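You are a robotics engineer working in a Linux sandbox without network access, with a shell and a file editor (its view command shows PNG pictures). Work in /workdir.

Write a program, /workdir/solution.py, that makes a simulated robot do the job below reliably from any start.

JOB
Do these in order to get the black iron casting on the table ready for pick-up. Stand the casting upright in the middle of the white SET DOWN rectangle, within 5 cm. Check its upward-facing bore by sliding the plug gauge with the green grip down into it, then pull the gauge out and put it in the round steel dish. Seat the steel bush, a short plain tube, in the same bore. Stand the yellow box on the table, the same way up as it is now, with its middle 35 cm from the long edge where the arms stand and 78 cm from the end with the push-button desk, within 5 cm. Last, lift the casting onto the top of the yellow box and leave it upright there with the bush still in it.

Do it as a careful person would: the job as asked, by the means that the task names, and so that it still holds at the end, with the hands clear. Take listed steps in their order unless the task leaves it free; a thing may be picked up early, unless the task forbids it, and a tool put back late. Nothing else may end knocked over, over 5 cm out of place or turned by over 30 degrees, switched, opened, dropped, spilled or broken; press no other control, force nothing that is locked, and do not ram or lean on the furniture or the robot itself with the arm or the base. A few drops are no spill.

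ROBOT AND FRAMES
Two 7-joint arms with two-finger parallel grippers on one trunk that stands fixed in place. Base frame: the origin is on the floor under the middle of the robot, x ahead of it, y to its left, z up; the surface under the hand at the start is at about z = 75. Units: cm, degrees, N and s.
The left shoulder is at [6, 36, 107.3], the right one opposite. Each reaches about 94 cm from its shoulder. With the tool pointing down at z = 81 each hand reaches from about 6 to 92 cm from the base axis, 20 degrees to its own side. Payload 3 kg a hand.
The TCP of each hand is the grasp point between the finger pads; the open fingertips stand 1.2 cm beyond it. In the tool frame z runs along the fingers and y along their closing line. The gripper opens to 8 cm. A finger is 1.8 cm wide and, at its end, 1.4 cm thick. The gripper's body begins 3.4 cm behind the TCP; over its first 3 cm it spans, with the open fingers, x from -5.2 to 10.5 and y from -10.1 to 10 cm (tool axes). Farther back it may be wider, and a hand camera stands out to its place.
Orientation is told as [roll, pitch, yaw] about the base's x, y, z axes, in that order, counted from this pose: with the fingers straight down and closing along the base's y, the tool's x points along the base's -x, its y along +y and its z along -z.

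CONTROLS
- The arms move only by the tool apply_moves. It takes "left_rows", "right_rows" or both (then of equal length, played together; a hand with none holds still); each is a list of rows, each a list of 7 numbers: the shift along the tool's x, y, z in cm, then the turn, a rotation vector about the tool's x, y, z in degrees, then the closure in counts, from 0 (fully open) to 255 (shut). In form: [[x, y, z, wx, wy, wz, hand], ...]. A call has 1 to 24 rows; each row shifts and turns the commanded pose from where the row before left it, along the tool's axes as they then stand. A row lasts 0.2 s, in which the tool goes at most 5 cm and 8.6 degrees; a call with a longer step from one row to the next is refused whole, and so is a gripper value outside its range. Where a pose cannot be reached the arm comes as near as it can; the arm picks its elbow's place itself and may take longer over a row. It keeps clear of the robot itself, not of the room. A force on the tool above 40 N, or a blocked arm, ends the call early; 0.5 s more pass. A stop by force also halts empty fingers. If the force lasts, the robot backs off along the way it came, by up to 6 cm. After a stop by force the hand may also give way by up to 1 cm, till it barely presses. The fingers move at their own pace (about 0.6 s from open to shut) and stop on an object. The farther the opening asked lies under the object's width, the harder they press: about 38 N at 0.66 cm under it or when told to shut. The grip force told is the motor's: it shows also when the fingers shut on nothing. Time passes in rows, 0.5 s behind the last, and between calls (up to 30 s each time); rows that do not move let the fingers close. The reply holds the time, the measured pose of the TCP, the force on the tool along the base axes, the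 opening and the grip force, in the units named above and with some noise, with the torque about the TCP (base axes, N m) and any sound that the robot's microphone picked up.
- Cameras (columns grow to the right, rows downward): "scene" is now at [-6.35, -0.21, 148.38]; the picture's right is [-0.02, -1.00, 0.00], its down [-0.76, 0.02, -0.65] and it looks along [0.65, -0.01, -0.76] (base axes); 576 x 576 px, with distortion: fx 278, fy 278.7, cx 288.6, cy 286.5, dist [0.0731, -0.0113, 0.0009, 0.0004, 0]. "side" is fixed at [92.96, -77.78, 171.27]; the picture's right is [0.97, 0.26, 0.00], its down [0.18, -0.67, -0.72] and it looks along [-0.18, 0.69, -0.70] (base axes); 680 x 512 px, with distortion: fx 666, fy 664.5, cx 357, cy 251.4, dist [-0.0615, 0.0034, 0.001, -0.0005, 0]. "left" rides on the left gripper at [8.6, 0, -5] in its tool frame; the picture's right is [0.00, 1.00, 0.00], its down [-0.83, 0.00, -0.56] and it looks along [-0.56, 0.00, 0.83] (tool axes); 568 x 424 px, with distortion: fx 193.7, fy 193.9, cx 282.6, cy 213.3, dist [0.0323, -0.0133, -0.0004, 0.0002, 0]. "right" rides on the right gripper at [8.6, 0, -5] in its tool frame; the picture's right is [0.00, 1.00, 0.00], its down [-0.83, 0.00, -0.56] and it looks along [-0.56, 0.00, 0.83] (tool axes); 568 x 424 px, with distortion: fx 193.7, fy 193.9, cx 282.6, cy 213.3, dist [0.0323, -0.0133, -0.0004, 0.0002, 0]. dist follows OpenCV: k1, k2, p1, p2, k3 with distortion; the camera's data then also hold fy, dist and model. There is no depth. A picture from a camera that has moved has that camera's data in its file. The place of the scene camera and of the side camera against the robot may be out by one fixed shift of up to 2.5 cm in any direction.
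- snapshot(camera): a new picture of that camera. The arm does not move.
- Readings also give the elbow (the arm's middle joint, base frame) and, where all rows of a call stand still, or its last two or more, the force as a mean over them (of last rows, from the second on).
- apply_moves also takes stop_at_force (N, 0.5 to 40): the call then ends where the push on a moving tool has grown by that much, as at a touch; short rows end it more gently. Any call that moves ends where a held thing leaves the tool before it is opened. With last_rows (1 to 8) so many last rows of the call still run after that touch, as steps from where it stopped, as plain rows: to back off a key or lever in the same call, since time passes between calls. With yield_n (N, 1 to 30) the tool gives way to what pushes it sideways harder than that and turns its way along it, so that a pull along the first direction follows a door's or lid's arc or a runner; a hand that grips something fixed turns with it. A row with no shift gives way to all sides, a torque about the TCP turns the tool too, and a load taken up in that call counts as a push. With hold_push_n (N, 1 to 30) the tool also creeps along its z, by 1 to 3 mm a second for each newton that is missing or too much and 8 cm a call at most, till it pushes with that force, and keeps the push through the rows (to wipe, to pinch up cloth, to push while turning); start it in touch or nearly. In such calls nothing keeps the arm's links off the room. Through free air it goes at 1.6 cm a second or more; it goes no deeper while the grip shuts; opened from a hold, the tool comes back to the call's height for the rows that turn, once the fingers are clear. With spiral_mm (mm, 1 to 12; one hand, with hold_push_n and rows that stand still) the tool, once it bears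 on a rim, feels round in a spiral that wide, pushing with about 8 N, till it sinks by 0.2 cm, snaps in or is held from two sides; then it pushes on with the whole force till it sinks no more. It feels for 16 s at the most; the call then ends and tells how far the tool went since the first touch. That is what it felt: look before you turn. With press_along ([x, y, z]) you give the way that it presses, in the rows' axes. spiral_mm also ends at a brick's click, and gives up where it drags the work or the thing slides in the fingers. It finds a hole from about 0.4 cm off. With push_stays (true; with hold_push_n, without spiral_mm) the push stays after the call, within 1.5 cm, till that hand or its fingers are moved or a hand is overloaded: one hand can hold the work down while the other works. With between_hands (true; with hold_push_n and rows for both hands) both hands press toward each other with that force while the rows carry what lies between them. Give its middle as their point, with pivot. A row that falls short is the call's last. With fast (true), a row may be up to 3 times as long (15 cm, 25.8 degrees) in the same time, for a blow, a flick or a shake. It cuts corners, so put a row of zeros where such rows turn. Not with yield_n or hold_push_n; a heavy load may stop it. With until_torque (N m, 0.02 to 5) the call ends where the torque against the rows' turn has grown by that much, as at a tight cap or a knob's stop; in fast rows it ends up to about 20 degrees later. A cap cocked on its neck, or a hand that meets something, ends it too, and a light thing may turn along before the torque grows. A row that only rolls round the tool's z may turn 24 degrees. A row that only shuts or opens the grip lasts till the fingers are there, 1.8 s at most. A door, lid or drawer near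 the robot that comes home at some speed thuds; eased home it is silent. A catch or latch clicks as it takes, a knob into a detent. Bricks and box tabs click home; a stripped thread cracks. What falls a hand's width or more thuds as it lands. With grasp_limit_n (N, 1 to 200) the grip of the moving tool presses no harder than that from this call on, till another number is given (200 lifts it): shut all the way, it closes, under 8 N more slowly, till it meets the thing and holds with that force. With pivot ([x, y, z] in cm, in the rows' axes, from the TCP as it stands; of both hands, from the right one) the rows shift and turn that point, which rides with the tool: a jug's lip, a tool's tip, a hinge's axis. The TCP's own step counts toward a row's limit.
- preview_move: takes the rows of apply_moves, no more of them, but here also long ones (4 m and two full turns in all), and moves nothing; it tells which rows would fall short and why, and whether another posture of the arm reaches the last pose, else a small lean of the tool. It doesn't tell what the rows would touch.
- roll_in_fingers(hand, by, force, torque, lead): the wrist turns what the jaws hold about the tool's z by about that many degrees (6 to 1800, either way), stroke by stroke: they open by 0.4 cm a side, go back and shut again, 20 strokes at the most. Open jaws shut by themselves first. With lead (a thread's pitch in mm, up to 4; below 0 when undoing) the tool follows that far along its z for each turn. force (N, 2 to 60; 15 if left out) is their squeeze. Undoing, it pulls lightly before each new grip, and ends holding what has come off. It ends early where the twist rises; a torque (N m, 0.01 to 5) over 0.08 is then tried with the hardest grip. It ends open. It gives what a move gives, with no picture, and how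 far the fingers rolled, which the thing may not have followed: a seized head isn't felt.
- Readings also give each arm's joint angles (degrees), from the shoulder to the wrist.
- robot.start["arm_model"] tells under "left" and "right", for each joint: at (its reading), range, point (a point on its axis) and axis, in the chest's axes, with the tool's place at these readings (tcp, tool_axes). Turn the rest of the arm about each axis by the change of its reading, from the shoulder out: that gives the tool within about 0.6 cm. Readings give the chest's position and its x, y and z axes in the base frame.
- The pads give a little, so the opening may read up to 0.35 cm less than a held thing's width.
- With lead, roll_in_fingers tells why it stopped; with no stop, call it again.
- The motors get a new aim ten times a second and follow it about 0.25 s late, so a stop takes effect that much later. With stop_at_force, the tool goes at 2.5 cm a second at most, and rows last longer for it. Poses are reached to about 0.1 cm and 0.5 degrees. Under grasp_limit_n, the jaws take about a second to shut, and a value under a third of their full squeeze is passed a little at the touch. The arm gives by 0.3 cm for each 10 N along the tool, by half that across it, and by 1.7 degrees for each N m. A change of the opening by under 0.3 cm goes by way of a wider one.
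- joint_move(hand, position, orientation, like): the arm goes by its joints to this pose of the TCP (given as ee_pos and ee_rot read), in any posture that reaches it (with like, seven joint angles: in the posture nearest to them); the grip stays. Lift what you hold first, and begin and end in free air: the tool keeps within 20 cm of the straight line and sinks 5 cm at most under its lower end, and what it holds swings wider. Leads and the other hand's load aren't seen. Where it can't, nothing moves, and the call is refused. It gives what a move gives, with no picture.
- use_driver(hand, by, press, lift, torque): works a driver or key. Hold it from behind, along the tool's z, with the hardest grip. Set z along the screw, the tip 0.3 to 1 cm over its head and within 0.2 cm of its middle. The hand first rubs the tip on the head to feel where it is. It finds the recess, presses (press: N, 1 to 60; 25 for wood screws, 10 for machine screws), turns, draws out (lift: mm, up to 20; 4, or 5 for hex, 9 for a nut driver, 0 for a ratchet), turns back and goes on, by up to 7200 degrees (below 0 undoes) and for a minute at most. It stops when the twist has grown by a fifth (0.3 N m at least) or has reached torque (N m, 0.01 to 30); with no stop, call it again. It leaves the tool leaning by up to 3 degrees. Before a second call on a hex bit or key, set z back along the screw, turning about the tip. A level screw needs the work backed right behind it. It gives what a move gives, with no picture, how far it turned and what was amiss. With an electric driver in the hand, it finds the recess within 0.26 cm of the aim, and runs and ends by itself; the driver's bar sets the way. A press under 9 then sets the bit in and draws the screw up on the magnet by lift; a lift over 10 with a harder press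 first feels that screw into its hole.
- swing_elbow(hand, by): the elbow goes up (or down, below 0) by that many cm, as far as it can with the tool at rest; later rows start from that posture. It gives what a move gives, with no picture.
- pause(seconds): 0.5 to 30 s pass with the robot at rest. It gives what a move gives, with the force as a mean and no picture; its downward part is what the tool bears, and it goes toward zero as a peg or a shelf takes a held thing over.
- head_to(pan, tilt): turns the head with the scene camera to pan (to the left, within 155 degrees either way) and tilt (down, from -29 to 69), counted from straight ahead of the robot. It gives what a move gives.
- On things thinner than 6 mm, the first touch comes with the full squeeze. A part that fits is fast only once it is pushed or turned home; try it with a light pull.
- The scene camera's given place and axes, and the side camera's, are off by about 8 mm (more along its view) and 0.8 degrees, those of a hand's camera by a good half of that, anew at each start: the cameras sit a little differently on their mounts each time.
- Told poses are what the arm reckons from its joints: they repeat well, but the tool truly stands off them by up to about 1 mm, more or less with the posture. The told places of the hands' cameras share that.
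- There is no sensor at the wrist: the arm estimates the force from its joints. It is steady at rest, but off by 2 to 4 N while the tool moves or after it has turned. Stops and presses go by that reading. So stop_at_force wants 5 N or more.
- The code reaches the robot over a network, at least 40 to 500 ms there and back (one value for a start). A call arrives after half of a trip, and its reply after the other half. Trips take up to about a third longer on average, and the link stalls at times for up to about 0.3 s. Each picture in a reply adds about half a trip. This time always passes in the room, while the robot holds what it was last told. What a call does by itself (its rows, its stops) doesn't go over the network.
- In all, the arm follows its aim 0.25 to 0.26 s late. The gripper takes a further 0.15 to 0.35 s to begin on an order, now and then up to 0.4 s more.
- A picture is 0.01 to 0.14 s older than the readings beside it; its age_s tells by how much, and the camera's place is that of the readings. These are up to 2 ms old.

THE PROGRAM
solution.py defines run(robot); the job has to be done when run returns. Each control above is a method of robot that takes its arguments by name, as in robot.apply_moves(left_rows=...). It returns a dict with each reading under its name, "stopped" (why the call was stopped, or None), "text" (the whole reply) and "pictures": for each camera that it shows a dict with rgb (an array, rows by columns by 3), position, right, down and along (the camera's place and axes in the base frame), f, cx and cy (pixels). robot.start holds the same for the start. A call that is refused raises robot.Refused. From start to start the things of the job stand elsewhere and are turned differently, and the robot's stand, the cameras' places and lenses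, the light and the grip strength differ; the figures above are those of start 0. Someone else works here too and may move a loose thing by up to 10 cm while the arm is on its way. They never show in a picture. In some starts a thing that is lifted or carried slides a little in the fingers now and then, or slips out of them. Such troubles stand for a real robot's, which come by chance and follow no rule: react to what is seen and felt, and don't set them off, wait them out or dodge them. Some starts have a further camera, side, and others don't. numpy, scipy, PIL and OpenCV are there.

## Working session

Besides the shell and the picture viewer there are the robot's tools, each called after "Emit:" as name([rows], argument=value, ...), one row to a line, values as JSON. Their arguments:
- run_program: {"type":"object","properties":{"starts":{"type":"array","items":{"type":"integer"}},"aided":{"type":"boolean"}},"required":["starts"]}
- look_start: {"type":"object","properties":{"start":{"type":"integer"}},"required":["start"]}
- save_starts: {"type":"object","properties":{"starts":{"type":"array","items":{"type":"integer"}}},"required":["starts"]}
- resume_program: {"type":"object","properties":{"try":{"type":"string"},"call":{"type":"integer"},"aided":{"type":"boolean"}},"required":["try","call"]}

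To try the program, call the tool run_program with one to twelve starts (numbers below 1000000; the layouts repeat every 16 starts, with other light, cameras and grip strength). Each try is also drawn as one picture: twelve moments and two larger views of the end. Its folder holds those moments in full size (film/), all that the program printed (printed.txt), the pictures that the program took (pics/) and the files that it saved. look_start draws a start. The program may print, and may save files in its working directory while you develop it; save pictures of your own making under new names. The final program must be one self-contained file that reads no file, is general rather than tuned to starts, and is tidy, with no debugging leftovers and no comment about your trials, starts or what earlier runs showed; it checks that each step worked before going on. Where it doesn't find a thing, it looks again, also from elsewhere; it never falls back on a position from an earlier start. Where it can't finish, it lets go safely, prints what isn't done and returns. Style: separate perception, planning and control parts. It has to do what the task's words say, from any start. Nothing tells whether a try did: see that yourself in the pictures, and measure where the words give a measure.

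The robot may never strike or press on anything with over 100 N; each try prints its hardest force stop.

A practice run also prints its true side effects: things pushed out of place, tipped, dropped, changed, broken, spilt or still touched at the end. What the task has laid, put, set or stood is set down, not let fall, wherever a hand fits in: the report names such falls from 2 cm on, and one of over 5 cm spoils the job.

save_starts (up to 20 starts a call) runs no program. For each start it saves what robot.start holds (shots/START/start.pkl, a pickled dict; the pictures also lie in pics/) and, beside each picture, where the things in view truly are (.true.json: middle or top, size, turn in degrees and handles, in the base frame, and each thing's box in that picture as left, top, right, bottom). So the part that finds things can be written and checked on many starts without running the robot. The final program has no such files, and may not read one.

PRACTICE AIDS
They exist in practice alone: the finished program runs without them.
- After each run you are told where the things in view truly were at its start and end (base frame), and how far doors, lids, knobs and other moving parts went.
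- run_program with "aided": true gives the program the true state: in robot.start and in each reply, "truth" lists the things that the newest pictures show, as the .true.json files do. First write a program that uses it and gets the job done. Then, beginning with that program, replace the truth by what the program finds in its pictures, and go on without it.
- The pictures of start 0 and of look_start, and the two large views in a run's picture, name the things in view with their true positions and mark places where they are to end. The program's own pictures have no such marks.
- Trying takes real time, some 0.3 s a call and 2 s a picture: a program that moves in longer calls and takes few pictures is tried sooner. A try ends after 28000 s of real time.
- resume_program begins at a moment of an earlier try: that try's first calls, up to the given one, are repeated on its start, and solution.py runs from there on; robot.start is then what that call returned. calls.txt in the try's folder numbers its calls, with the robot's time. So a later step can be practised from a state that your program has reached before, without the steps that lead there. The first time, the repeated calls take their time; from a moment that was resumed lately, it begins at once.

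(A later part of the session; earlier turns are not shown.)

```bash
cd /workdir && cat src/2_planning.py
```

```text
# ======================================================================================================
# Planning
# ======================================================================================================

HOVER = 9.0  # a hand looks once more from this far over its grip
CRUISE = TABLE + 32.0  # an empty hand passes over everything on the table at this height
PARKED = {"left": np.array([44.0, 28.0, 113.0, -45.0, 0.0]), "right": np.array([42.0, -44.0, 113.0, 40.0, 0.0])}
WALL_OPENING, BOX_OPENING, PEG_PLAY = 3.8, 4.2, 2.4
LYING_GRIPS = ((0, 25), (0, 12), (180, -45), (180, -30))  # yaw from a lying peg's heading, and tilt
WALL_GRIPS = {"tall": [np.array([*TALL_WALL_GRIP, 0, tilt]) for tilt in (14, 20, 28, 42)],
              "low": [np.array([*LOW_WALL_GRIP, 180, tilt]) for tilt in (22, 28)]}
LEAST_SPREAD = 42  # the angle that two hands on the casting need between them
ASIDE_COST = 6.0  # what it is worth not to have to put a thing aside
CAMERA_IN_TOOL, CAMERA_PITCH = np.array([8.6, 0.0, -5.0]), 34.0
AWAY, CLOSE, GONE, UNCHECKED = range(4)  # how a leg of a route stands to the thing that it works on


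def lattice(xs, ys, zs):
    return np.array(list(itertools.product(xs, ys, zs)), float)


HAND_POINTS = np.vstack([
    lattice((-2.5, 0, 2.5), np.linspace(-10, 10, 11), (-3.8,)),
    lattice((-2.7, 2.7), np.linspace(-10.3, 10.3, 11), (-5.8, -7.9, -10)),
    lattice((0,), (-10.3, 10.3), (-5.8, -7.9, -10)),
    lattice((-5.2,), (-1.8, 0, 1.8), (-4.8, -6.6, -8.5)),
    lattice((8.0, 10.6), (-1.3, 1.3), (-4.8, -7.9)),
    lattice((4.5, 6.3), (-0.6, 0.6), (-7.2,))])
# Balls round the wrist and the hand, in the tool's frame: x, y, z, radius.
WRIST_BALLS = np.array([(0, 0, -13, 4.8), (5.5, 0, -13, 3.3), (0, 0, -19, 5.2), (0, 0, -25, 5.2)])
HAND_BALLS = np.array([(0, -7, -6.5, 3.8), (0, 0, -6.5, 3.8), (0, 7, -6.5, 3.8), (9.3, 0, -6.3, 2.0)])
POLE = np.array([-13.0, 0.0, 0.0, 0.0])  # it carries the robot's head


def finger_points(opening):
    outline = [(0, 1.2), (1.4, 1.2), (0, -0.6), (1.7, -0.6), (2.6, -2.0), (0.3, -2.0), (2.6, -3.5)]
    return np.array([(x, sign * (opening / 2 + y), z) for x in (-0.9, 0.9) for sign in (-1, 1) for y, z in outline])


def in_base(poses, points):
    """Points of the tool at many poses."""
    return poses[..., None, :3] + points @ np.swapaxes(attitude(poses), -1, -2)


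def crowding(gap, margin):
    """The cost of a clearance: none when ample, steep under the margin, endless under a third of it."""
    cost = np.clip(1 - gap / (margin + 2.5), 0, None) ** 2 + 20 * np.clip(1 - gap / margin, 0, None) ** 2
    return np.where(gap < margin / 3, np.inf, cost)


class Arm:
    """The kinematics of one arm, for many postures at once."""

    def __init__(self, side, start):
        model = start["arm_model"][side]
        origin, axes = np.array(start["chest position"], float), np.array(start["chest axes"], float)
        self.inward = -1.0 if side == "left" else 1.0
        self.at, self.limits = np.array(model["at"], float), np.array(model["range"], float)
        self.points = origin + np.array(model["point"]) @ axes
        self.axes = np.array(model["axis"]) @ axes
        self.axes /= np.linalg.norm(self.axes, axis=1, keepdims=True)
        self.tcp, self.tool = origin + np.array(model["tcp"]) @ axes, (np.array(model["tool_axes"]) @ axes).T
        self.shoulder = self.points[0]
        self.rest = self.follow(np.array([10.0, -30, 0, 136, 0, 73, -35]), np.tile(PARKED[side], (1, 4, 1)))[0][0, -1]

    def forward(self, q):
        """The TCP, the tool's axes, and a point and the direction of each joint's axis."""
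        turn, shift = np.tile(np.eye(3), (len(q), 1, 1)), np.zeros((len(q), 3))
        points, axes = [], []
        for point, axis, angle in zip(self.points, self.axes, np.radians(q - self.at).T):
            points.append(turn @ point + shift)
            axes.append(turn @ axis)
            cross = np.cross(np.eye(3), axis)
            turn = turn @ (np.eye(3) + np.sin(angle)[:, None, None] * cross
                           + (1 - np.cos(angle))[:, None, None] * (cross @ cross))
            shift = points[-1] - turn @ point
        return turn @ self.tcp + shift, turn @ self.tool, np.stack(points, 1), np.stack(axes, 1)

    def follow(self, posture, paths):
        """The postures along paths of poses, by the least motion of the joints, and the cost of each.

        Postures cost more near a joint's stop, near full stretch and where joints have to race.
        """
        q, postures, costs = np.broadcast_to(posture, (len(paths), 7)), [], []
        for poses in np.swapaxes(paths, 0, 1):
            wanted = attitude(poses)
            for _ in range(3):
                tcp, tool, points, axes = self.forward(q)
                error = np.hstack([poses[:, :3] - tcp, 15 * np.cross(tool, wanted, axis=1).sum(2)])
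                jacobian = np.concatenate([np.cross(axes, tcp[:, None] - points), 30 * axes], 2)
                normal = np.swapaxes(jacobian, 1, 2) @ jacobian + 0.3 * np.eye(6)
                step = (jacobian @ np.linalg.solve(normal, error[..., None]))[..., 0]
                q = q + np.clip(np.degrees(step), -25, 25)
            room = np.minimum(np.minimum(q - self.limits[:, 0], self.limits[:, 1] - q).min(1), q[:, 3] - 36)
            leverage = np.sqrt(np.linalg.eigvalsh(normal)[:, 0])
            cost = 3 * np.clip(1 - room / 25, 0, None) ** 2 + 4 * np.clip(1 - leverage / 9, 0, None) ** 2
            postures.append(q)
            costs.append(np.where((room > 2) & (np.linalg.norm(error, axis=1) < 0.5), cost, np.inf))
        return np.stack(postures, 1), np.stack(costs, 1)

    def postures_at(self, pose):
        """Distinct postures in which the arm reaches a pose."""
        seeds = np.random.default_rng(0).uniform(*(0.7 * self.limits.T), (90, 7))
        seeds[:, 3], seeds[:, 5] = 110, 60
        postures, costs = (each[:, -1] for each in self.follow(seeds, np.tile(pose, (len(seeds), 9, 1))))
        found = []
        for index in np.argsort(costs)[:np.isfinite(costs).sum()]:
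            if all(np.abs(postures[index] - posture).max() > 16 for posture in found):
                found.append(postures[index])
        return found

    def balls(self, q):
        """Balls that cover the links, then the hand: their centres for each posture, and their radii."""
        tcp, tool, points, axes = self.forward(q.reshape(-1, 7))
        shoulder, upper, elbow, wrist = (points[:, i] for i in (0, 2, 3, 4))
        bar, forearm = self.inward * axes[:, 5], -axes[:, 4]
        forearm = forearm * np.sign(((elbow - wrist) * forearm).sum(1, keepdims=True))
        links = [(shoulder - (0, 0, 18), 8), (shoulder, 10), ((shoulder + upper) / 2, 7.5), (upper, 7),
                 (elbow, 9), (wrist + 31 * forearm, 6.5),
                 (wrist + 22 * forearm, 6.5), (wrist + 14 * forearm + 5.5 * bar, 5),
                 (wrist + 7 * forearm + 7.5 * bar, 4.8), (wrist + 8 * bar, 5.3), (wrist, 6)]
        on_tool = np.vstack([WRIST_BALLS, HAND_BALLS])
        centres = np.concatenate([np.stack([centre for centre, _ in links], 1),
                                  tcp[:, None] + on_tool[:, :3] @ np.swapaxes(tool, 1, 2)], 1)
        radii = np.array([radius for _, radius in links] + list(on_tool[:, 3]), np.float32)
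        return centres.reshape(q.shape[:-1] + (-1, 3)).astype(np.float32), radii

    def heading(self, point):
        return np.degrees(np.arctan2(point[1] - self.shoulder[1], point[0] - self.shoulder[0]))

    def pose(self, point, yaw, tilt):
        """A pose with its yaw wound into the range of the last joint."""
        return np.array([*point[:3], wrap(yaw, self.heading(point) + 45 * self.inward), tilt], float)


def gap_to(name, place, points):
    """The distance from points to a thing."""
    local = to_local(place, points).astype(np.float32)
    gap = np.full(local.shape[:-1], np.inf, np.float32)
    for x0, x1, y0, y1, top, radius in SOLIDS["lying " + name if lying(place) else name]:
        dx = np.maximum(np.abs(local[..., 0] - (x0 + x1) / 2) - (x1 - x0) / 2, 0)
        dy = np.maximum(np.abs(local[..., 1] - (y0 + y1) / 2) - (y1 - y0) / 2, 0)
        aside = np.maximum(np.sqrt(dx * dx + dy * dy) - radius, 0)
        above = np.maximum(local[..., 2] - top, 0)
        gap = np.minimum(gap, np.sqrt(aside * aside + above * above))
    return gap


def subdivide(routes, counts):
    """Paths of poses along routes of waypoints, with so many steps for each leg."""
    legs = [routes[:, i, None] + (routes[:, i + 1, None] - routes[:, i, None]) * np.linspace(0, 1, n + 1)[1:, None]
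            for i, n in enumerate(counts)]
    return np.concatenate(legs, 1)


def steps_for(routes):
    legs = np.abs(np.diff(routes, axis=1))
    return np.maximum(np.ceil(np.maximum(np.linalg.norm(legs[..., :3], axis=-1) / 4,
                                         legs[..., 3:].max(-1) / 14).max(0)), 1).astype(int)


def meeting(one, two):
    """The cost of how near two arms come, for each pairing of their alternatives. Each is given by its balls."""
    (centres, radii), (others, other_radii) = one, two
    least = np.full((len(centres), len(others)), np.inf, np.float32)
    for step in range(max(centres.shape[1], others.shape[1])):
        a, b = (each[:, min(step, each.shape[1] - 1)].reshape(-1, 3) for each in (centres, others))
        squares = (a * a).sum(1)[:, None] + (b * b).sum(1) - 2 * a @ b.T
        distance = np.sqrt(np.abs(squares)).reshape(len(centres), len(radii), len(others), -1)
        least = np.minimum(least, ((distance - radii[:, None, None]).min(1) - other_radii).min(2))
    return np.where(least > -2.0, 2 * np.clip(1 - least / 3, 0, None) ** 2, np.inf)


class Motions:
    """Alternative motions of one arm. Each follows one of some routes, from a posture of its own."""

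    def __init__(self, arm, routes, counts, stages, opening, postures, which=None, load=np.zeros((0, 3))):
        paths, stage = subdivide(np.array(routes, float), counts), np.repeat(stages, counts)
        self.which = np.arange(len(paths)) if which is None else np.asarray(which)
        joints, strain = arm.follow(postures, paths[self.which])
        checked = stage != UNCHECKED
        self.stage, self.end = stage[checked], joints[:, -1]
        self.hand = in_base(paths[:, checked], np.vstack([HAND_POINTS, finger_points(opening), load]))
        self.loaded = len(load)
        self.balls = arm.balls(joints[:, checked])
        self.cost = strain[:, checked].max(1) + np.linalg.norm(np.diff(joints, axis=1), axis=-1).sum(1) / 600
        self.cost += self.links_near("pole", POLE)

    def links_near(self, name, place, live=slice(None)):
        centres, radii = self.balls
        gap = gap_to(name, place, centres[:, live, :-len(HAND_BALLS)]) - radii[:-len(HAND_BALLS)]
        return crowding(gap.min((1, 2), initial=np.inf), 2.0)

    def near(self, name, place, target=False):
        """The cost of how near each motion comes to a thing.

        Close to its target, the hand may touch it with its load, or with its fingers if it is empty.
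        """
        live = self.stage <= (CLOSE if target else GONE)
        close = (self.stage[live] == CLOSE) & (target or name == "area")
        gap = gap_to(name, place, self.hand[:, live])
        gap[:, close, -self.loaded if self.loaded else len(HAND_POINTS):] = np.inf
        hand = crowding(gap.min(2, initial=np.inf), np.where(close, 0.15 if target else 0.8, 1.2)).max(1, initial=0)
        return hand[self.which] + self.links_near(name, place, live)


@dataclass
class Hold:
    """How a hand holds a peg, told for the peg upright."""
    name: str
    side: str
    tilt: float
    height: float  # of the TCP over the peg's foot
    width: float

    @classmethod
    def by_top(cls, name, side, tilt):
        peg, lean = PEGS[name], np.radians(abs(tilt))
        return cls(name, side, tilt, peg.length - peg.pinch + 1.2 * np.cos(lean) + 0.9 * np.sin(lean), peg.width)

    def foot(self):
        """The rim of the peg's foot, in the tool's frame."""
        rim = to_base([[0, 0, -self.height, turn] for turn in range(0, 360, 45)], (PEGS[self.name].width / 2, 0, 0))
        return rim @ attitude(np.array([0, 0, 0, 0, self.tilt]))

    def way_out(self, pose):
        """The poses by which the opened hand leaves the standing peg."""
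        back = drawn_back(pose, 5) if abs(self.tilt) > 40 else raised(pose, 5)
        return [back, raised(back, 6)]


@dataclass
class Way:
    """A planned route of one hand."""
    cost: float
    route: list
    index: int  # which of the offered endings it has
    posture: np.ndarray  # in which the arm ends


@dataclass
class Carry:
    """How two hands take the casting, how high they carry it and where they put it."""
    cost: float
    grips: dict  # for each hand, its pose in the casting's frame
    postures: dict  # for each arm, the posture at its first waypoint
    height: float
    goal: np.ndarray
    blockers: list  # the things that have to be put aside first


def grip_at(place, grip):
    """A pose given in a thing's frame, in the base frame."""
    return np.array([*to_base(place, grip[:3]), place[3] + grip[3], grip[4]])


def casting_between(start, goal, share):
    """The casting's place on a straight way along which it turns about its middle."""
    middle = to_base(start, CASTING_MIDDLE) * (1 - share) + to_base(goal, CASTING_MIDDLE) * share
    return casting_about(middle, start[3] * (1 - share) + goal[3] * share)


def casting_about(middle, yaw):
    return np.array([*to_base([*middle, yaw], np.negative(CASTING_MIDDLE)), yaw])


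def casting_sweep(start, goal, height):
    """Points of the casting's base on its way, and where it comes down."""
    base = lattice(np.linspace(-4, 11, 7), np.linspace(-4.7, 5.4, 5), (0,))
    way = np.vstack([to_base(casting_between(start, goal, share), base) for share in np.linspace(0, 1, 16)])
    way[:, 2] = height
    return way, to_base(goal, base)


CARRY_STAGES = [AWAY, AWAY, CLOSE] + [GONE] * 8
CARRY_COUNTS = [2, 2, 3, 3, 3, 3, 3, 3, 3, 2, 1]


def off_wall(pose):
    return [raised(pose, HOVER), drawn_back(raised(pose, HOVER), 8)]


def carry_route(grip, start, goal, height):
    """A hand's waypoints: two that lead in, its hover, its grip, five in the air, the goal and two that lead out."""
    stations = [casting_between(start, goal, share) for share in np.linspace(0, 1, 5)]
    stations = [start] + [raised(station, height - station[2]) for station in stations] + [goal]
    hover = raised(grip_at(start, grip), HOVER)
    near = drawn_back(hover, 6)
    return ([raised(near, max(0, CRUISE - 2 - near[2])), near, hover] + [grip_at(place, grip) for place in stations]
            + off_wall(grip_at(goal, grip)))


def box_shifts(place, goal):
    """The box first comes forward, clear of the small parts beside it, and then goes along the table."""
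    dx, dy = goal[0] - place[0], goal[1] - place[1]
    return [(dx, min(dy, 0), 0), (dx, dy, 0)]


< truncated lines 300-337 >
...d.name) and np.isfinite(motions.cost).any():
                motions.cost += motions.near(name, place, name == target)
        return motions

    def _ways(self, side, ends, stages, opening, heights=None, start=None, **how):
        """The ways to some endings (dislike, list of poses), the best first.

        The hand crosses the table at no less than one of some heights (height, dislike). An empty hand keeps high.
        """
        here, posture = start or (self.rig.pose(side), None)
        options = [(index, dislike + extra, transit(here, end[0], height) + list(end[1:]))
                   for index, (dislike, end) in enumerate(ends)
                   for height, extra in heights or [(0, apart(here, end[0]) / 20), (CRUISE, 0.4)]]
        motions = self._judged(side, [route for _, _, route in options], [UNCHECKED, AWAY, AWAY] + stages, opening,
                               posture=posture, **how)
        return ranked(Way(cost + dislike, route, index, end)
                      for (index, dislike, route), cost, end in zip(options, motions.cost, motions.end))

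    def ways_to(self, side, pose):
        return self._ways(side, [(0, [pose])], [], self.rig.opening(side))

    def swings(self, side, starts, ends):
        """Moves by the joints from postures to postures: their costs in the room, and their balls."""
        arm, (starts, ends) = self.arms[side], np.broadcast_arrays(np.atleast_2d(starts), np.atleast_2d(ends))
        joints = starts[:, None] + (ends - starts)[:, None] * np.linspace(0, 1, 13)[:, None]
        tcp = arm.forward(joints.reshape(-1, 7))[0].reshape(len(joints), -1, 3)
        line = tcp[:, :1] + (tcp[:, -1:] - tcp[:, :1]) * np.linspace(0, 1, 13)[:, None]
        stray = np.linalg.norm(tcp[:, :, None] - line[:, None], axis=-1).min(2).max(1)
        sag = tcp[:, [0, -1], 2].min(1) - tcp[..., 2].min(1)
        cost = np.where((stray < 18) & (sag < 4.5), np.linalg.norm(ends - starts, axis=1) / 200, np.inf)
        centres, radii = arm.balls(joints)
        for name, place in [*self.places.items(), ("pole", POLE)]:
            cost += crowding(np.minimum((gap_to(name, place, centres) - radii).min((1, 2)),
                                        gap_to(name, place, tcp).min(1) - 3), 2.0)
        return cost, (centres, radii)

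    def ways_to_rest(self, side):
        """The ways to poses from which the arm swings freely into its rest."""
        here, arm = self.rig.pose(side), self.arms[side]
        ends = [np.array([*(here[:2] + share * (PARKED[side][:2] - here[:2])), max(here[2], CRUISE), here[3], tilt])
                for share in (0, 0.2, 0.5, 0.8) for tilt in (here[4], 0)] + [PARKED[side]]
        ways = self._ways(side, [(0, [end]) for end in ends], [], self.rig.opening(side),
                          [(0, 0.4), (min(here[2] + 6, CRUISE), 0.2), (CRUISE, 0)])
        if ways:
            costs, balls = self.swings(side, [way.posture for way in ways], arm.rest)
            for way, cost in zip(ways, costs + meeting(balls, self._standing(other(side)))[:, 0]):
                way.cost += cost
        return ranked(ways)

    def viewpoints(self, side, point, distance, unlike=None):
        """The ways to poses from which the hand's camera sees a point, if possible from a new direction."""
        ends = []
        for yaw, slant in itertools.product(range(0, 360, 30), (22, 36, 50)):
            sight = attitude(np.array([0, 0, 0, yaw, slant]))[:, 2]
            pose = self.arms[side].pose(np.asarray(point) - distance * sight, yaw, slant - CAMERA_PITCH + 8)
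            sameness = 0 if unlike is None else max(0, 1 - abs(wrap(yaw - unlike)) / 80)
            ends.append((slant / 40 + 3 * sameness, [shifted(pose, -attitude(pose) @ CAMERA_IN_TOOL)]))
        return self._ways(side, ends, [], self.rig.opening(side))

    def take_peg(self, hold):
        """The ways to a hover over a standing peg and down to its top."""
        point = raised(self.places[hold.name], hold.height)
        poses = [self.arms[hold.side].pose(point, yaw, hold.tilt) for yaw in range(0, 360, 15)]
        return self._ways(hold.side, [(0, [raised(pose, HOVER), pose]) for pose in poses], [CLOSE],
                          hold.width + PEG_PLAY, target=hold.name)

    def bring_peg(self, hold, home, start=None):
        """The ways of a held peg, as low as can be, to the entry of a home, down into it and of the hand away."""
        point = raised(self.places[home], SEATS[home] + hold.height)
        poses = [self.arms[hold.side].pose(point, yaw, hold.tilt) for yaw in range(0, 360, 15)]
        heights = [(TABLE + hold.height + foot, foot / 6) for foot in (ENTRIES[home], 12.5, BOX_TOP + 2.5)]
        ends = [(0, [raised(pose, ENTRIES[home] - SEATS[home]), pose, hold.way_out(pose)[0]]) for pose in poses]
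        return self._ways(hold.side, ends, [CLOSE, CLOSE], hold.width + 0.9, heights, start, target=home, hold=hold)

    def hold_for(self, name, homes):
        """The hold with which a standing peg is best taken and brought to each of its homes, or None."""
        least, best = np.inf, None
        for tilt, side in itertools.product((0, 12, -12, 24, -24, 36, -36), SIDES):
            hold = Hold.by_top(name, side, tilt)
            cost = abs(tilt) / 8
            if cost < least - 2:
                cost += cheapest(self.take_peg(hold))
            for home in homes:
                if cost < least:
                    cost += cheapest(self.bring_peg(hold, home))
            if cost < least:
                least, best = cost, hold
        return best

    def righting(self, name):
        """How a lying peg is stood up: the hold, the way down to it and the spot for it; or None."""
        peg, options = PEGS[name], []
        for side, end, (flip, tilt) in itertools.product(SIDES, (0, 180) if name == "bush" else (0,), LYING_GRIPS):
            place = self.places[name][:4] + (0, 0, 0, end)
            dip = 1.2 * np.cos(np.radians(tilt)) + 0.9 * abs(np.sin(np.radians(tilt)))
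            pose = grip_at(place, np.array([peg.length / 2 - peg.waist, 0, dip + 0.35, flip, tilt]))
            pose = self.arms[side].pose(pose, pose[3], tilt)
            hold = Hold(name, side, tilt + (90 if flip else -90), peg.waist, peg.waist_width)
            options += [(way, hold) for way in self._ways(side, [(0, [raised(pose, HOVER), pose])], [CLOSE],
                                                          peg.width + PEG_PLAY, target=name)[:1]]
        least, best = np.inf, None
        for (distance, spot), (way, hold) in itertools.product(self.free_places(name, self.places[name])[:10], options):
            self.places["spot"], cost = spot, way.cost + distance / 6
            if cost + 2 < least:
                cost += cheapest(self.bring_peg(hold, "spot", (way.route[-1], way.posture)))
                if cost < least:
                    least, best = cost, (hold, way, spot)
        return best

    def box_slides(self, goal):
        """Pinches on the box for drawing it to a point, the best first: the way, the hand, the grip and its width."""
        place, options = self.places["box"], []
        pinches = [((-7.0, y, 18.8), tilt, 0.2, 0.0) for y in (-12.4, 12.4) for tilt in (20, 35, 50)]
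        pinches += [((-5.2, 11.5, 21.3), tilt, 2.0, 1.5) for tilt in (-25, -12, 0, 15)]
        grips = [(np.array([*point, flip, tilt if flip == 0 else -tilt]), width, dislike)
                 for point, tilt, width, dislike in pinches for flip in (0, 180)]
        for side, arm in self.arms.items():
            ends = []
            for grip, _, dislike in grips:
                pose = grip_at(place, grip)
                pose = arm.pose(pose, pose[3], pose[4])
                slid = [shifted(pose, shift) for shift in box_shifts(place, goal)]
                ends.append((dislike, [drawn_back(pose, HOVER), pose, *slid, drawn_back(slid[-1], HOVER)]))
            options += [(way, side, *grips[way.index][:2])
                        for way in self._ways(side, ends, [CLOSE, GONE, GONE, GONE], BOX_OPENING, target="box")]
        return sorted(options, key=lambda option: option[0].cost)

    # ---- two hands ----

    def cargo(self):
        """The things that ride in the casting."""
        return [name for name in PEGS if name in self.places and apart(self.places[name], self.places["casting"]) < 2]

    def casting_carries(self, spots, movable=()):
        """Ways to carry the casting to one of some spots (middle, yaw, dislike), the best first."""
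        start, carries = self.places["casting"], []
        for walls in (("tall", "low"), ("low", "tall")):
            grips = {side: WALL_GRIPS[wall] for side, wall in zip(SIDES, walls)}
            holds = {side: self._holds(side, grips[side], movable) for side in SIDES}
            if not all(holds.values()):
                continue
            for middle, yaw, dislike in spots:
                if abs(wrap(yaw + grips["left"][0][3] - self.arms["left"].heading(middle) + 90)) < 90:
                    goal = casting_about(middle, wrap(yaw, start[3]))
                    heights = [height for height in TABLE + np.array([3.5, 13.5, BOX_TOP + 3])
                               if height > max(start[2], goal[2]) + 2]
                    for height in heights[:2]:
                        carries += self._pairings(grips, holds, goal, height, dislike + (height - TABLE) / 15, movable)
        return ranked(carries)

    def _holds(self, side, grips, movable):
        """The ways in which one arm gets from its rest to a wall and lifts it: index of the grip, posture and cost."""
        arm, start = self.arms[side], self.places["casting"]
        routes = [carry_route(grip, start, start, start[2] + 3)[:5] for grip in grips]
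        holds = [(index, posture) for index, route in enumerate(routes) for posture in arm.postures_at(route[0])]
        if not holds:
            return []
        which, postures = map(np.array, zip(*holds))
        lifts = Motions(arm, routes, CARRY_COUNTS[:4], CARRY_STAGES[:4], WALL_OPENING, postures, which)
        lead = self.swings(side, arm.rest, postures)[0] + np.array(grips)[which, 4] / 60
        cost = lead + lifts.cost + sum(lifts.near(name, place, name == "casting") for name, place in self.places.items()
                                       if name not in [*movable, *self.cargo()])
        return [(*holds[i], lead[i]) for i in np.flatnonzero(np.isfinite(cost))]

    def _pairings(self, grips, holds, goal, height, dislike, movable):
        """The best carries to one goal at one height."""
        start, motions, own, tilts = self.places["casting"], {}, {}, {}
        for side in SIDES:
            which, postures, lead = map(np.array, zip(*holds[side]))
            routes = [carry_route(grip, start, goal, height) for grip in grips[side]]
            motions[side] = Motions(self.arms[side], routes, CARRY_COUNTS, CARRY_STAGES, WALL_OPENING, postures, which)
            own[side], tilts[side] = lead + motions[side].cost, np.array(grips[side])[which, 4]
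        cost = np.where(np.add.outer(*tilts.values()) >= LEAST_SPREAD, dislike + np.add.outer(*own.values()), np.inf)
        if not np.isfinite(cost).any():
            return []
        cost += meeting(*(motions[side].balls for side in SIDES))
        hindrances = {name: self._hindrance(name, place, motions, goal, height)
                      for name, place in self.places.items() if name not in self.cargo()}
        for name, hindrance in hindrances.items():
            cost += np.minimum(hindrance, ASIDE_COST) if name in movable else hindrance
        best = [np.unravel_index(index, cost.shape) for index in np.argsort(cost, axis=None)[:2]]
        return [Carry(cost[pair], {side: grips[side][holds[side][i][0]] for side, i in zip(SIDES, pair)},
                      {side: holds[side][i][1] for side, i in zip(SIDES, pair)}, height, goal,
                      [name for name in movable if hindrances[name][pair] > ASIDE_COST])
                for pair in best]

    def _hindrance(self, name, place, motions, goal, height):
        """How much a thing is in the way of each pairing of the two arms' motions, and of the casting."""
        cost = np.add.outer(*(motions[side].near(name, place, name == "casting") for side in SIDES))
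        if name == "casting":
            return cost
        way, landing = casting_sweep(self.places["casting"], goal, height)
        clear = gap_to(name, place, way).min() > 2.4 and gap_to(name, place, landing + (0, 0, 2)).min() > 1.5
        return cost + (0 if clear else np.inf)

    def entry_order(self, carry):
        """The order in which the arms best swing to the start of a carry; empty if they would meet."""
        def cost(first, second):
            balls = {side: self.swings(side, self.rig.joints(side), carry.postures[side])[1] for side in SIDES}
            return (meeting(balls[first], self._standing(second))
                    + meeting(balls[second], self._standing(first, carry.postures[first]))).item()
        order = min((SIDES, SIDES[::-1]), key=lambda order: cost(*order))
        return order if np.isfinite(cost(*order)) else ()

    def free_places(self, name, near):
        """Free places on the table for a thing, round a place: how far each is, and the place."""
        area, free = self.places["area"], []
        if name == "box":
            shifts = [(x, y, 0) for x in (0, 2.5, 4, 6) for y in (0, -3, -6)]
            outline, room = lattice((-7.8, 0, 7.8), np.linspace(-12.5, 12.5, 7), (2,)), 1.0
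        else:
            shifts = [(0, 0, 0)] + [to_base([0, 0, 0, turn], (way, 0, 0))
                                    for way in (8, 13, 18, 24) for turn in range(0, 360, 30)]
            outline, room = np.array([(0, 0, 2.0)]), 7.0
        for shift in shifts:
            place = shifted([*near[:2], TABLE, near[3]], shift)
            gaps = {thing: gap_to(thing, self.places[thing], to_base(place, outline)).min()
                    for thing in self.places if thing != name}
            inside = name == "box" or (-30 < place[0] - area[0] < 5 and -65 < place[1] - area[1] < 15)
            if inside and gaps.pop("area") > 1 and min(gaps.values()) > room:
                free.append((np.linalg.norm(shift), place))
        return free

    def places_aside(self, name, carry):
        """Free places near a thing where it is out of a carry's way, the best first."""
        motions = {side: Motions(self.arms[side], [carry_route(grip, self.places["casting"], carry.goal, carry.height)],
                                 CARRY_COUNTS, CARRY_STAGES, WALL_OPENING, carry.postures[side])
                   for side, grip in carry.grips.items()}
        judged = [(self._hindrance(name, place, motions, carry.goal, carry.height).item(),
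                   way / (3 if name == "box" else 12), place) for way, place in self.free_places(name, self.places[name])]
        return [place for cost, _, place in sorted(judged, key=lambda each: each[0] + each[1]) if cost < ASIDE_COST / 2]
```

```bash
cd /workdir && sed -n 296,342p src/2_planning.py; cat src/3_control.py
```

```text
    dx, dy = goal[0] - place[0], goal[1] - place[1]
    return [(dx, min(dy, 0), 0), (dx, dy, 0)]


def transit(here, goal, height):
    """Waypoints from pose to pose, at no less than a height on the way across."""
    return [here, raised(here, max(0, height - here[2])), raised(goal, max(0, height - goal[2])), goal]


def ranked(ways):
    return sorted((way for way in ways if np.isfinite(way.cost)), key=lambda way: way.cost)


def cheapest(ways):
    return ways[0].cost if ways else np.inf


def other(side):
    return SIDES[1 - SIDES.index(side)]


class Planner:
    """Chooses grips and routes that the arms reach and that keep clear of everything known."""

    def __init__(self, rig, places):
        self.rig, self.places = rig, places
        self.arms = {side: Arm(side, rig.readings) for side in SIDES}

    # ---- one hand ----

    def _standing(self, side, posture=None):
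        posture = self.rig.joints(side) if posture is None else posture
        return self.arms[side].balls(posture[None, None])

    def _judged(self, side, routes, stages, opening, target=None, hold=None, posture=None):
        """The motions of one arm along routes, with all their costs. stages tells how each leg stands to the target."""
        motions = Motions(self.arms[side], routes, steps_for(np.array(routes)), stages, opening,
                          self.rig.joints(side) if posture is None else posture,
                          load=hold.foot() if hold else np.zeros((0, 3)))
        motions.cost += meeting(motions.balls, self._standing(other(side)))[:, 0]
        for name, place in self.places.items():
            if not (hold and name == hold.name) and np.isfinite(motions.cost).any():
                motions.cost += motions.near(name, place, name == target)
        return motions

    def _ways(self, side, ends, stages, opening, heights=None, start=None, **how):
        """The ways to some endings (dislike, list of poses), the best first.

# ======================================================================================================
# Control
# ======================================================================================================

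FULL_OPENING = 8.0


class Rig:
    """The robot's arms, hands and cameras, with the poses that the arms were last told."""

    def __init__(self, robot):
        self.robot, self.readings = robot, robot.start
        self.aim = {side: self.measured(side) for side in SIDES}
        self.yaw = {side: self.readings[side + "_ee_rot"][2] for side in SIDES}
        self.closure = dict.fromkeys(SIDES, 0)

    # ---- readings ----

    def measured(self, side):
        turn = Rotation.from_euler("xyz", self.readings[side + "_ee_rot"], degrees=True).as_matrix()
        return np.array(self.readings[side + "_ee_pos"], float), turn @ np.diag([-1.0, 1.0, -1.0])

    def pose(self, side):
        point, axes = self.aim[side]
        yaw = wrap(np.degrees(np.arctan2(-axes[0, 1], axes[1, 1])), self.yaw[side])
        return np.array([*point, yaw, np.degrees(np.arctan2(-axes[2, 0], -axes[2, 2]))])

    def joints(self, side):
        return np.array(self.readings[side + "_joint angles"], float)

    def opening(self, side):
        return self.readings[side + "_gripper_width"]

    def load(self, sides):
        """The weight that these hands bear."""
        return -sum(self.readings[side + "_wrist_force"][2] for side in sides)

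    def holds(self, side, width):
        """Whether the fingers press on something of about this width."""
        return abs(self.opening(side) - width) < 0.45 and self.readings[side + "_finger_force"] > 8

    def picture(self, camera):
        return self.robot.snapshot(camera=camera)["pictures"][camera]

    # ---- motion ----

    def _rows(self, side, poses):
        point, axes = self.aim[side]
        rows = []
        for pose in poses:
            turned = attitude(pose)
            row = [*axes.T @ (pose[:3] - point), *Rotation.from_matrix(axes.T @ turned).as_rotvec(degrees=True)]
            rows.append([float(value) for value in row] + [self.closure[side]])
            point, axes = pose[:3], turned
        return rows

    def play(self, paths, **options):
        """Moves hands through poses, one a row. Returns why they stopped on the way, or None."""
        for first in range(0, len(next(iter(paths.values()))), 24):
            part = {side: np.asarray(poses)[first:first + 24] for side, poses in paths.items()}
            rows = {side + "_rows": self._rows(side, poses) for side, poses in part.items()}
            self.readings = self.robot.apply_moves(**rows, **options)
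            stopped = self.readings["stopped"]
            for side, poses in part.items():
                point, axes = self.measured(side)
                self.aim[side], self.yaw[side] = (poses[-1, :3], attitude(poses[-1])), poses[-1, 3]
                if "hold_push_n" in options or "now the measured one" in self.readings["text"]:
                    self.aim[side] = point, axes
                    self.yaw[side] = poses[np.linalg.norm(attitude(poses) - axes, axis=(1, 2)).argmin(), 3]
                elif stopped:
                    self.aim[side] = point, self.aim[side][1]
                elif np.linalg.norm(point - poses[-1, :3]) > 1.5:
                    stopped = f"the {side} hand fell short"
            if stopped:
                return stopped
        return None

    def _leg(self, starts, goals, step, turn, eased):
        count = max(max(np.linalg.norm(goals[side][:3] - starts[side][:3]) / step,
                        np.linalg.norm(goals[side][3:] - starts[side][3:]) / turn) for side in goals)
        shares = progress(int(np.ceil(count * (1.55 if eased else 1) + 1e-6)), eased)
        return {side: starts[side] + (goals[side] - starts[side]) * shares[:, None] for side in goals}

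    def travel(self, routes, step=4.5, turn=7.5, eased=False):
        """Moves through waypoints in free air."""
        starts, legs = {side: self.pose(side) for side in routes}, []
        for poses in zip(*routes.values()):
            goals = dict(zip(routes, poses))
            if any(np.abs(goals[side] - starts[side]).max() > 0.02 for side in goals):
                legs.append(self._leg(starts, goals, step, turn, eased))
                starts = goals
        if legs:
            self.expect_free(self.play({side: np.vstack([leg[side] for leg in legs]) for side in routes}))

    @staticmethod
    def expect_free(stopped):
        if stopped:
            raise Setback(stopped)

    def shift(self, sides, by, **how):
        self.travel({side: [shifted(self.pose(side), by)] for side in sides}, **how)

    def feel(self, goals, force):
        """Moves slowly and straight to poses. Returns whether a hand met something on the way."""
        starts = {side: self.pose(side) for side in goals}
        stopped = self.play(self._leg(starts, goals, 0.5, 2.0, False), stop_at_force=force)
        if stopped and "as much as was asked" not in stopped:
            raise Setback(stopped)
        return stopped is not None

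    def trim(self, side, pose, reach=0.0):
        """Takes out the level error of the point that hangs this far under the TCP, as the readings tell it."""
        point, axes = self.measured(side)
        down = np.array([0, 0, -reach])
        error = pose[:3] + down - (point + axes @ attitude(pose).T @ down)
        if np.hypot(*error[:2]) > 0.03:
            self.shift([side], (error[0], error[1], 0))

    def set_opening(self, sides, width, rows=5, **options):
        for side in sides:
            self.closure[side] = int(round(255 * (1 - width / FULL_OPENING)))
        self.expect_free(self.play({side: [self.pose(side)] * rows for side in sides}, **options))

    def close_gently(self, sides):
        """Shuts the fingers slowly on something heavy, and lets the hands go to where it centres them."""
        for limit in (7, 200):
            self.set_opening(sides, 0, rows=8, grasp_limit_n=limit)
            centred = {}
            for side in sides:
                across = self.aim[side][1][:, 1]
                centred[side] = [shifted(self.pose(side), across * (across @ (self.measured(side)[0] - self.aim[side][0])))]
            self.travel(centred)

    def search_hole(self, side, force=8, spiral=5):
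        """Presses straight down and feels round till what the hand holds sinks into a hole."""
        pose = self.pose(side)
        down = [float(value) for value in -attitude(pose)[2]]
        stopped = self.play({side: [pose] * 12}, hold_push_n=force, spiral_mm=spiral, press_along=down)
        if stopped and "left the tool" in stopped:
            raise Setback(stopped)

    def swing(self, side, pose, posture):
        """Goes by the joints to a pose, in a posture. Returns whether the robot found a way."""
        try:
            self.readings = self.robot.joint_move(
                hand=side, position=[float(value) for value in pose[:3]],
                orientation=[0.0, float(-pose[4]), float(wrap(pose[3]))], like=[float(angle) for angle in posture])
        except self.robot.Refused:
            return False
        self.aim[side], self.yaw[side] = (pose[:3], attitude(pose)), pose[3]
        if self.readings["stopped"]:
            self.aim[side] = self.measured(side)
            raise Setback(self.readings["stopped"])
        return True

    def in_reach(self, routes):
        """Asks the robot whether its arms can follow these waypoints without meeting each other."""
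        routes = {side: np.array([self.pose(side), *route]) for side, route in routes.items()}
        counts = 1 + np.max([np.abs(np.diff(route[:, 3])) for route in routes.values()], 0).astype(int) // 100
        rows = {side + "_rows": self._rows(side, subdivide(route[None], counts)[0]) for side, route in routes.items()}
        return "fall short" not in self.robot.preview_move(**rows)["text"]


def progress(count, eased):
    """The shares of a way that are done after each of so many rows."""
    share = np.linspace(0, 1, count + 1)[1:]
    return share * share * (3 - 2 * share) if eased else share
```

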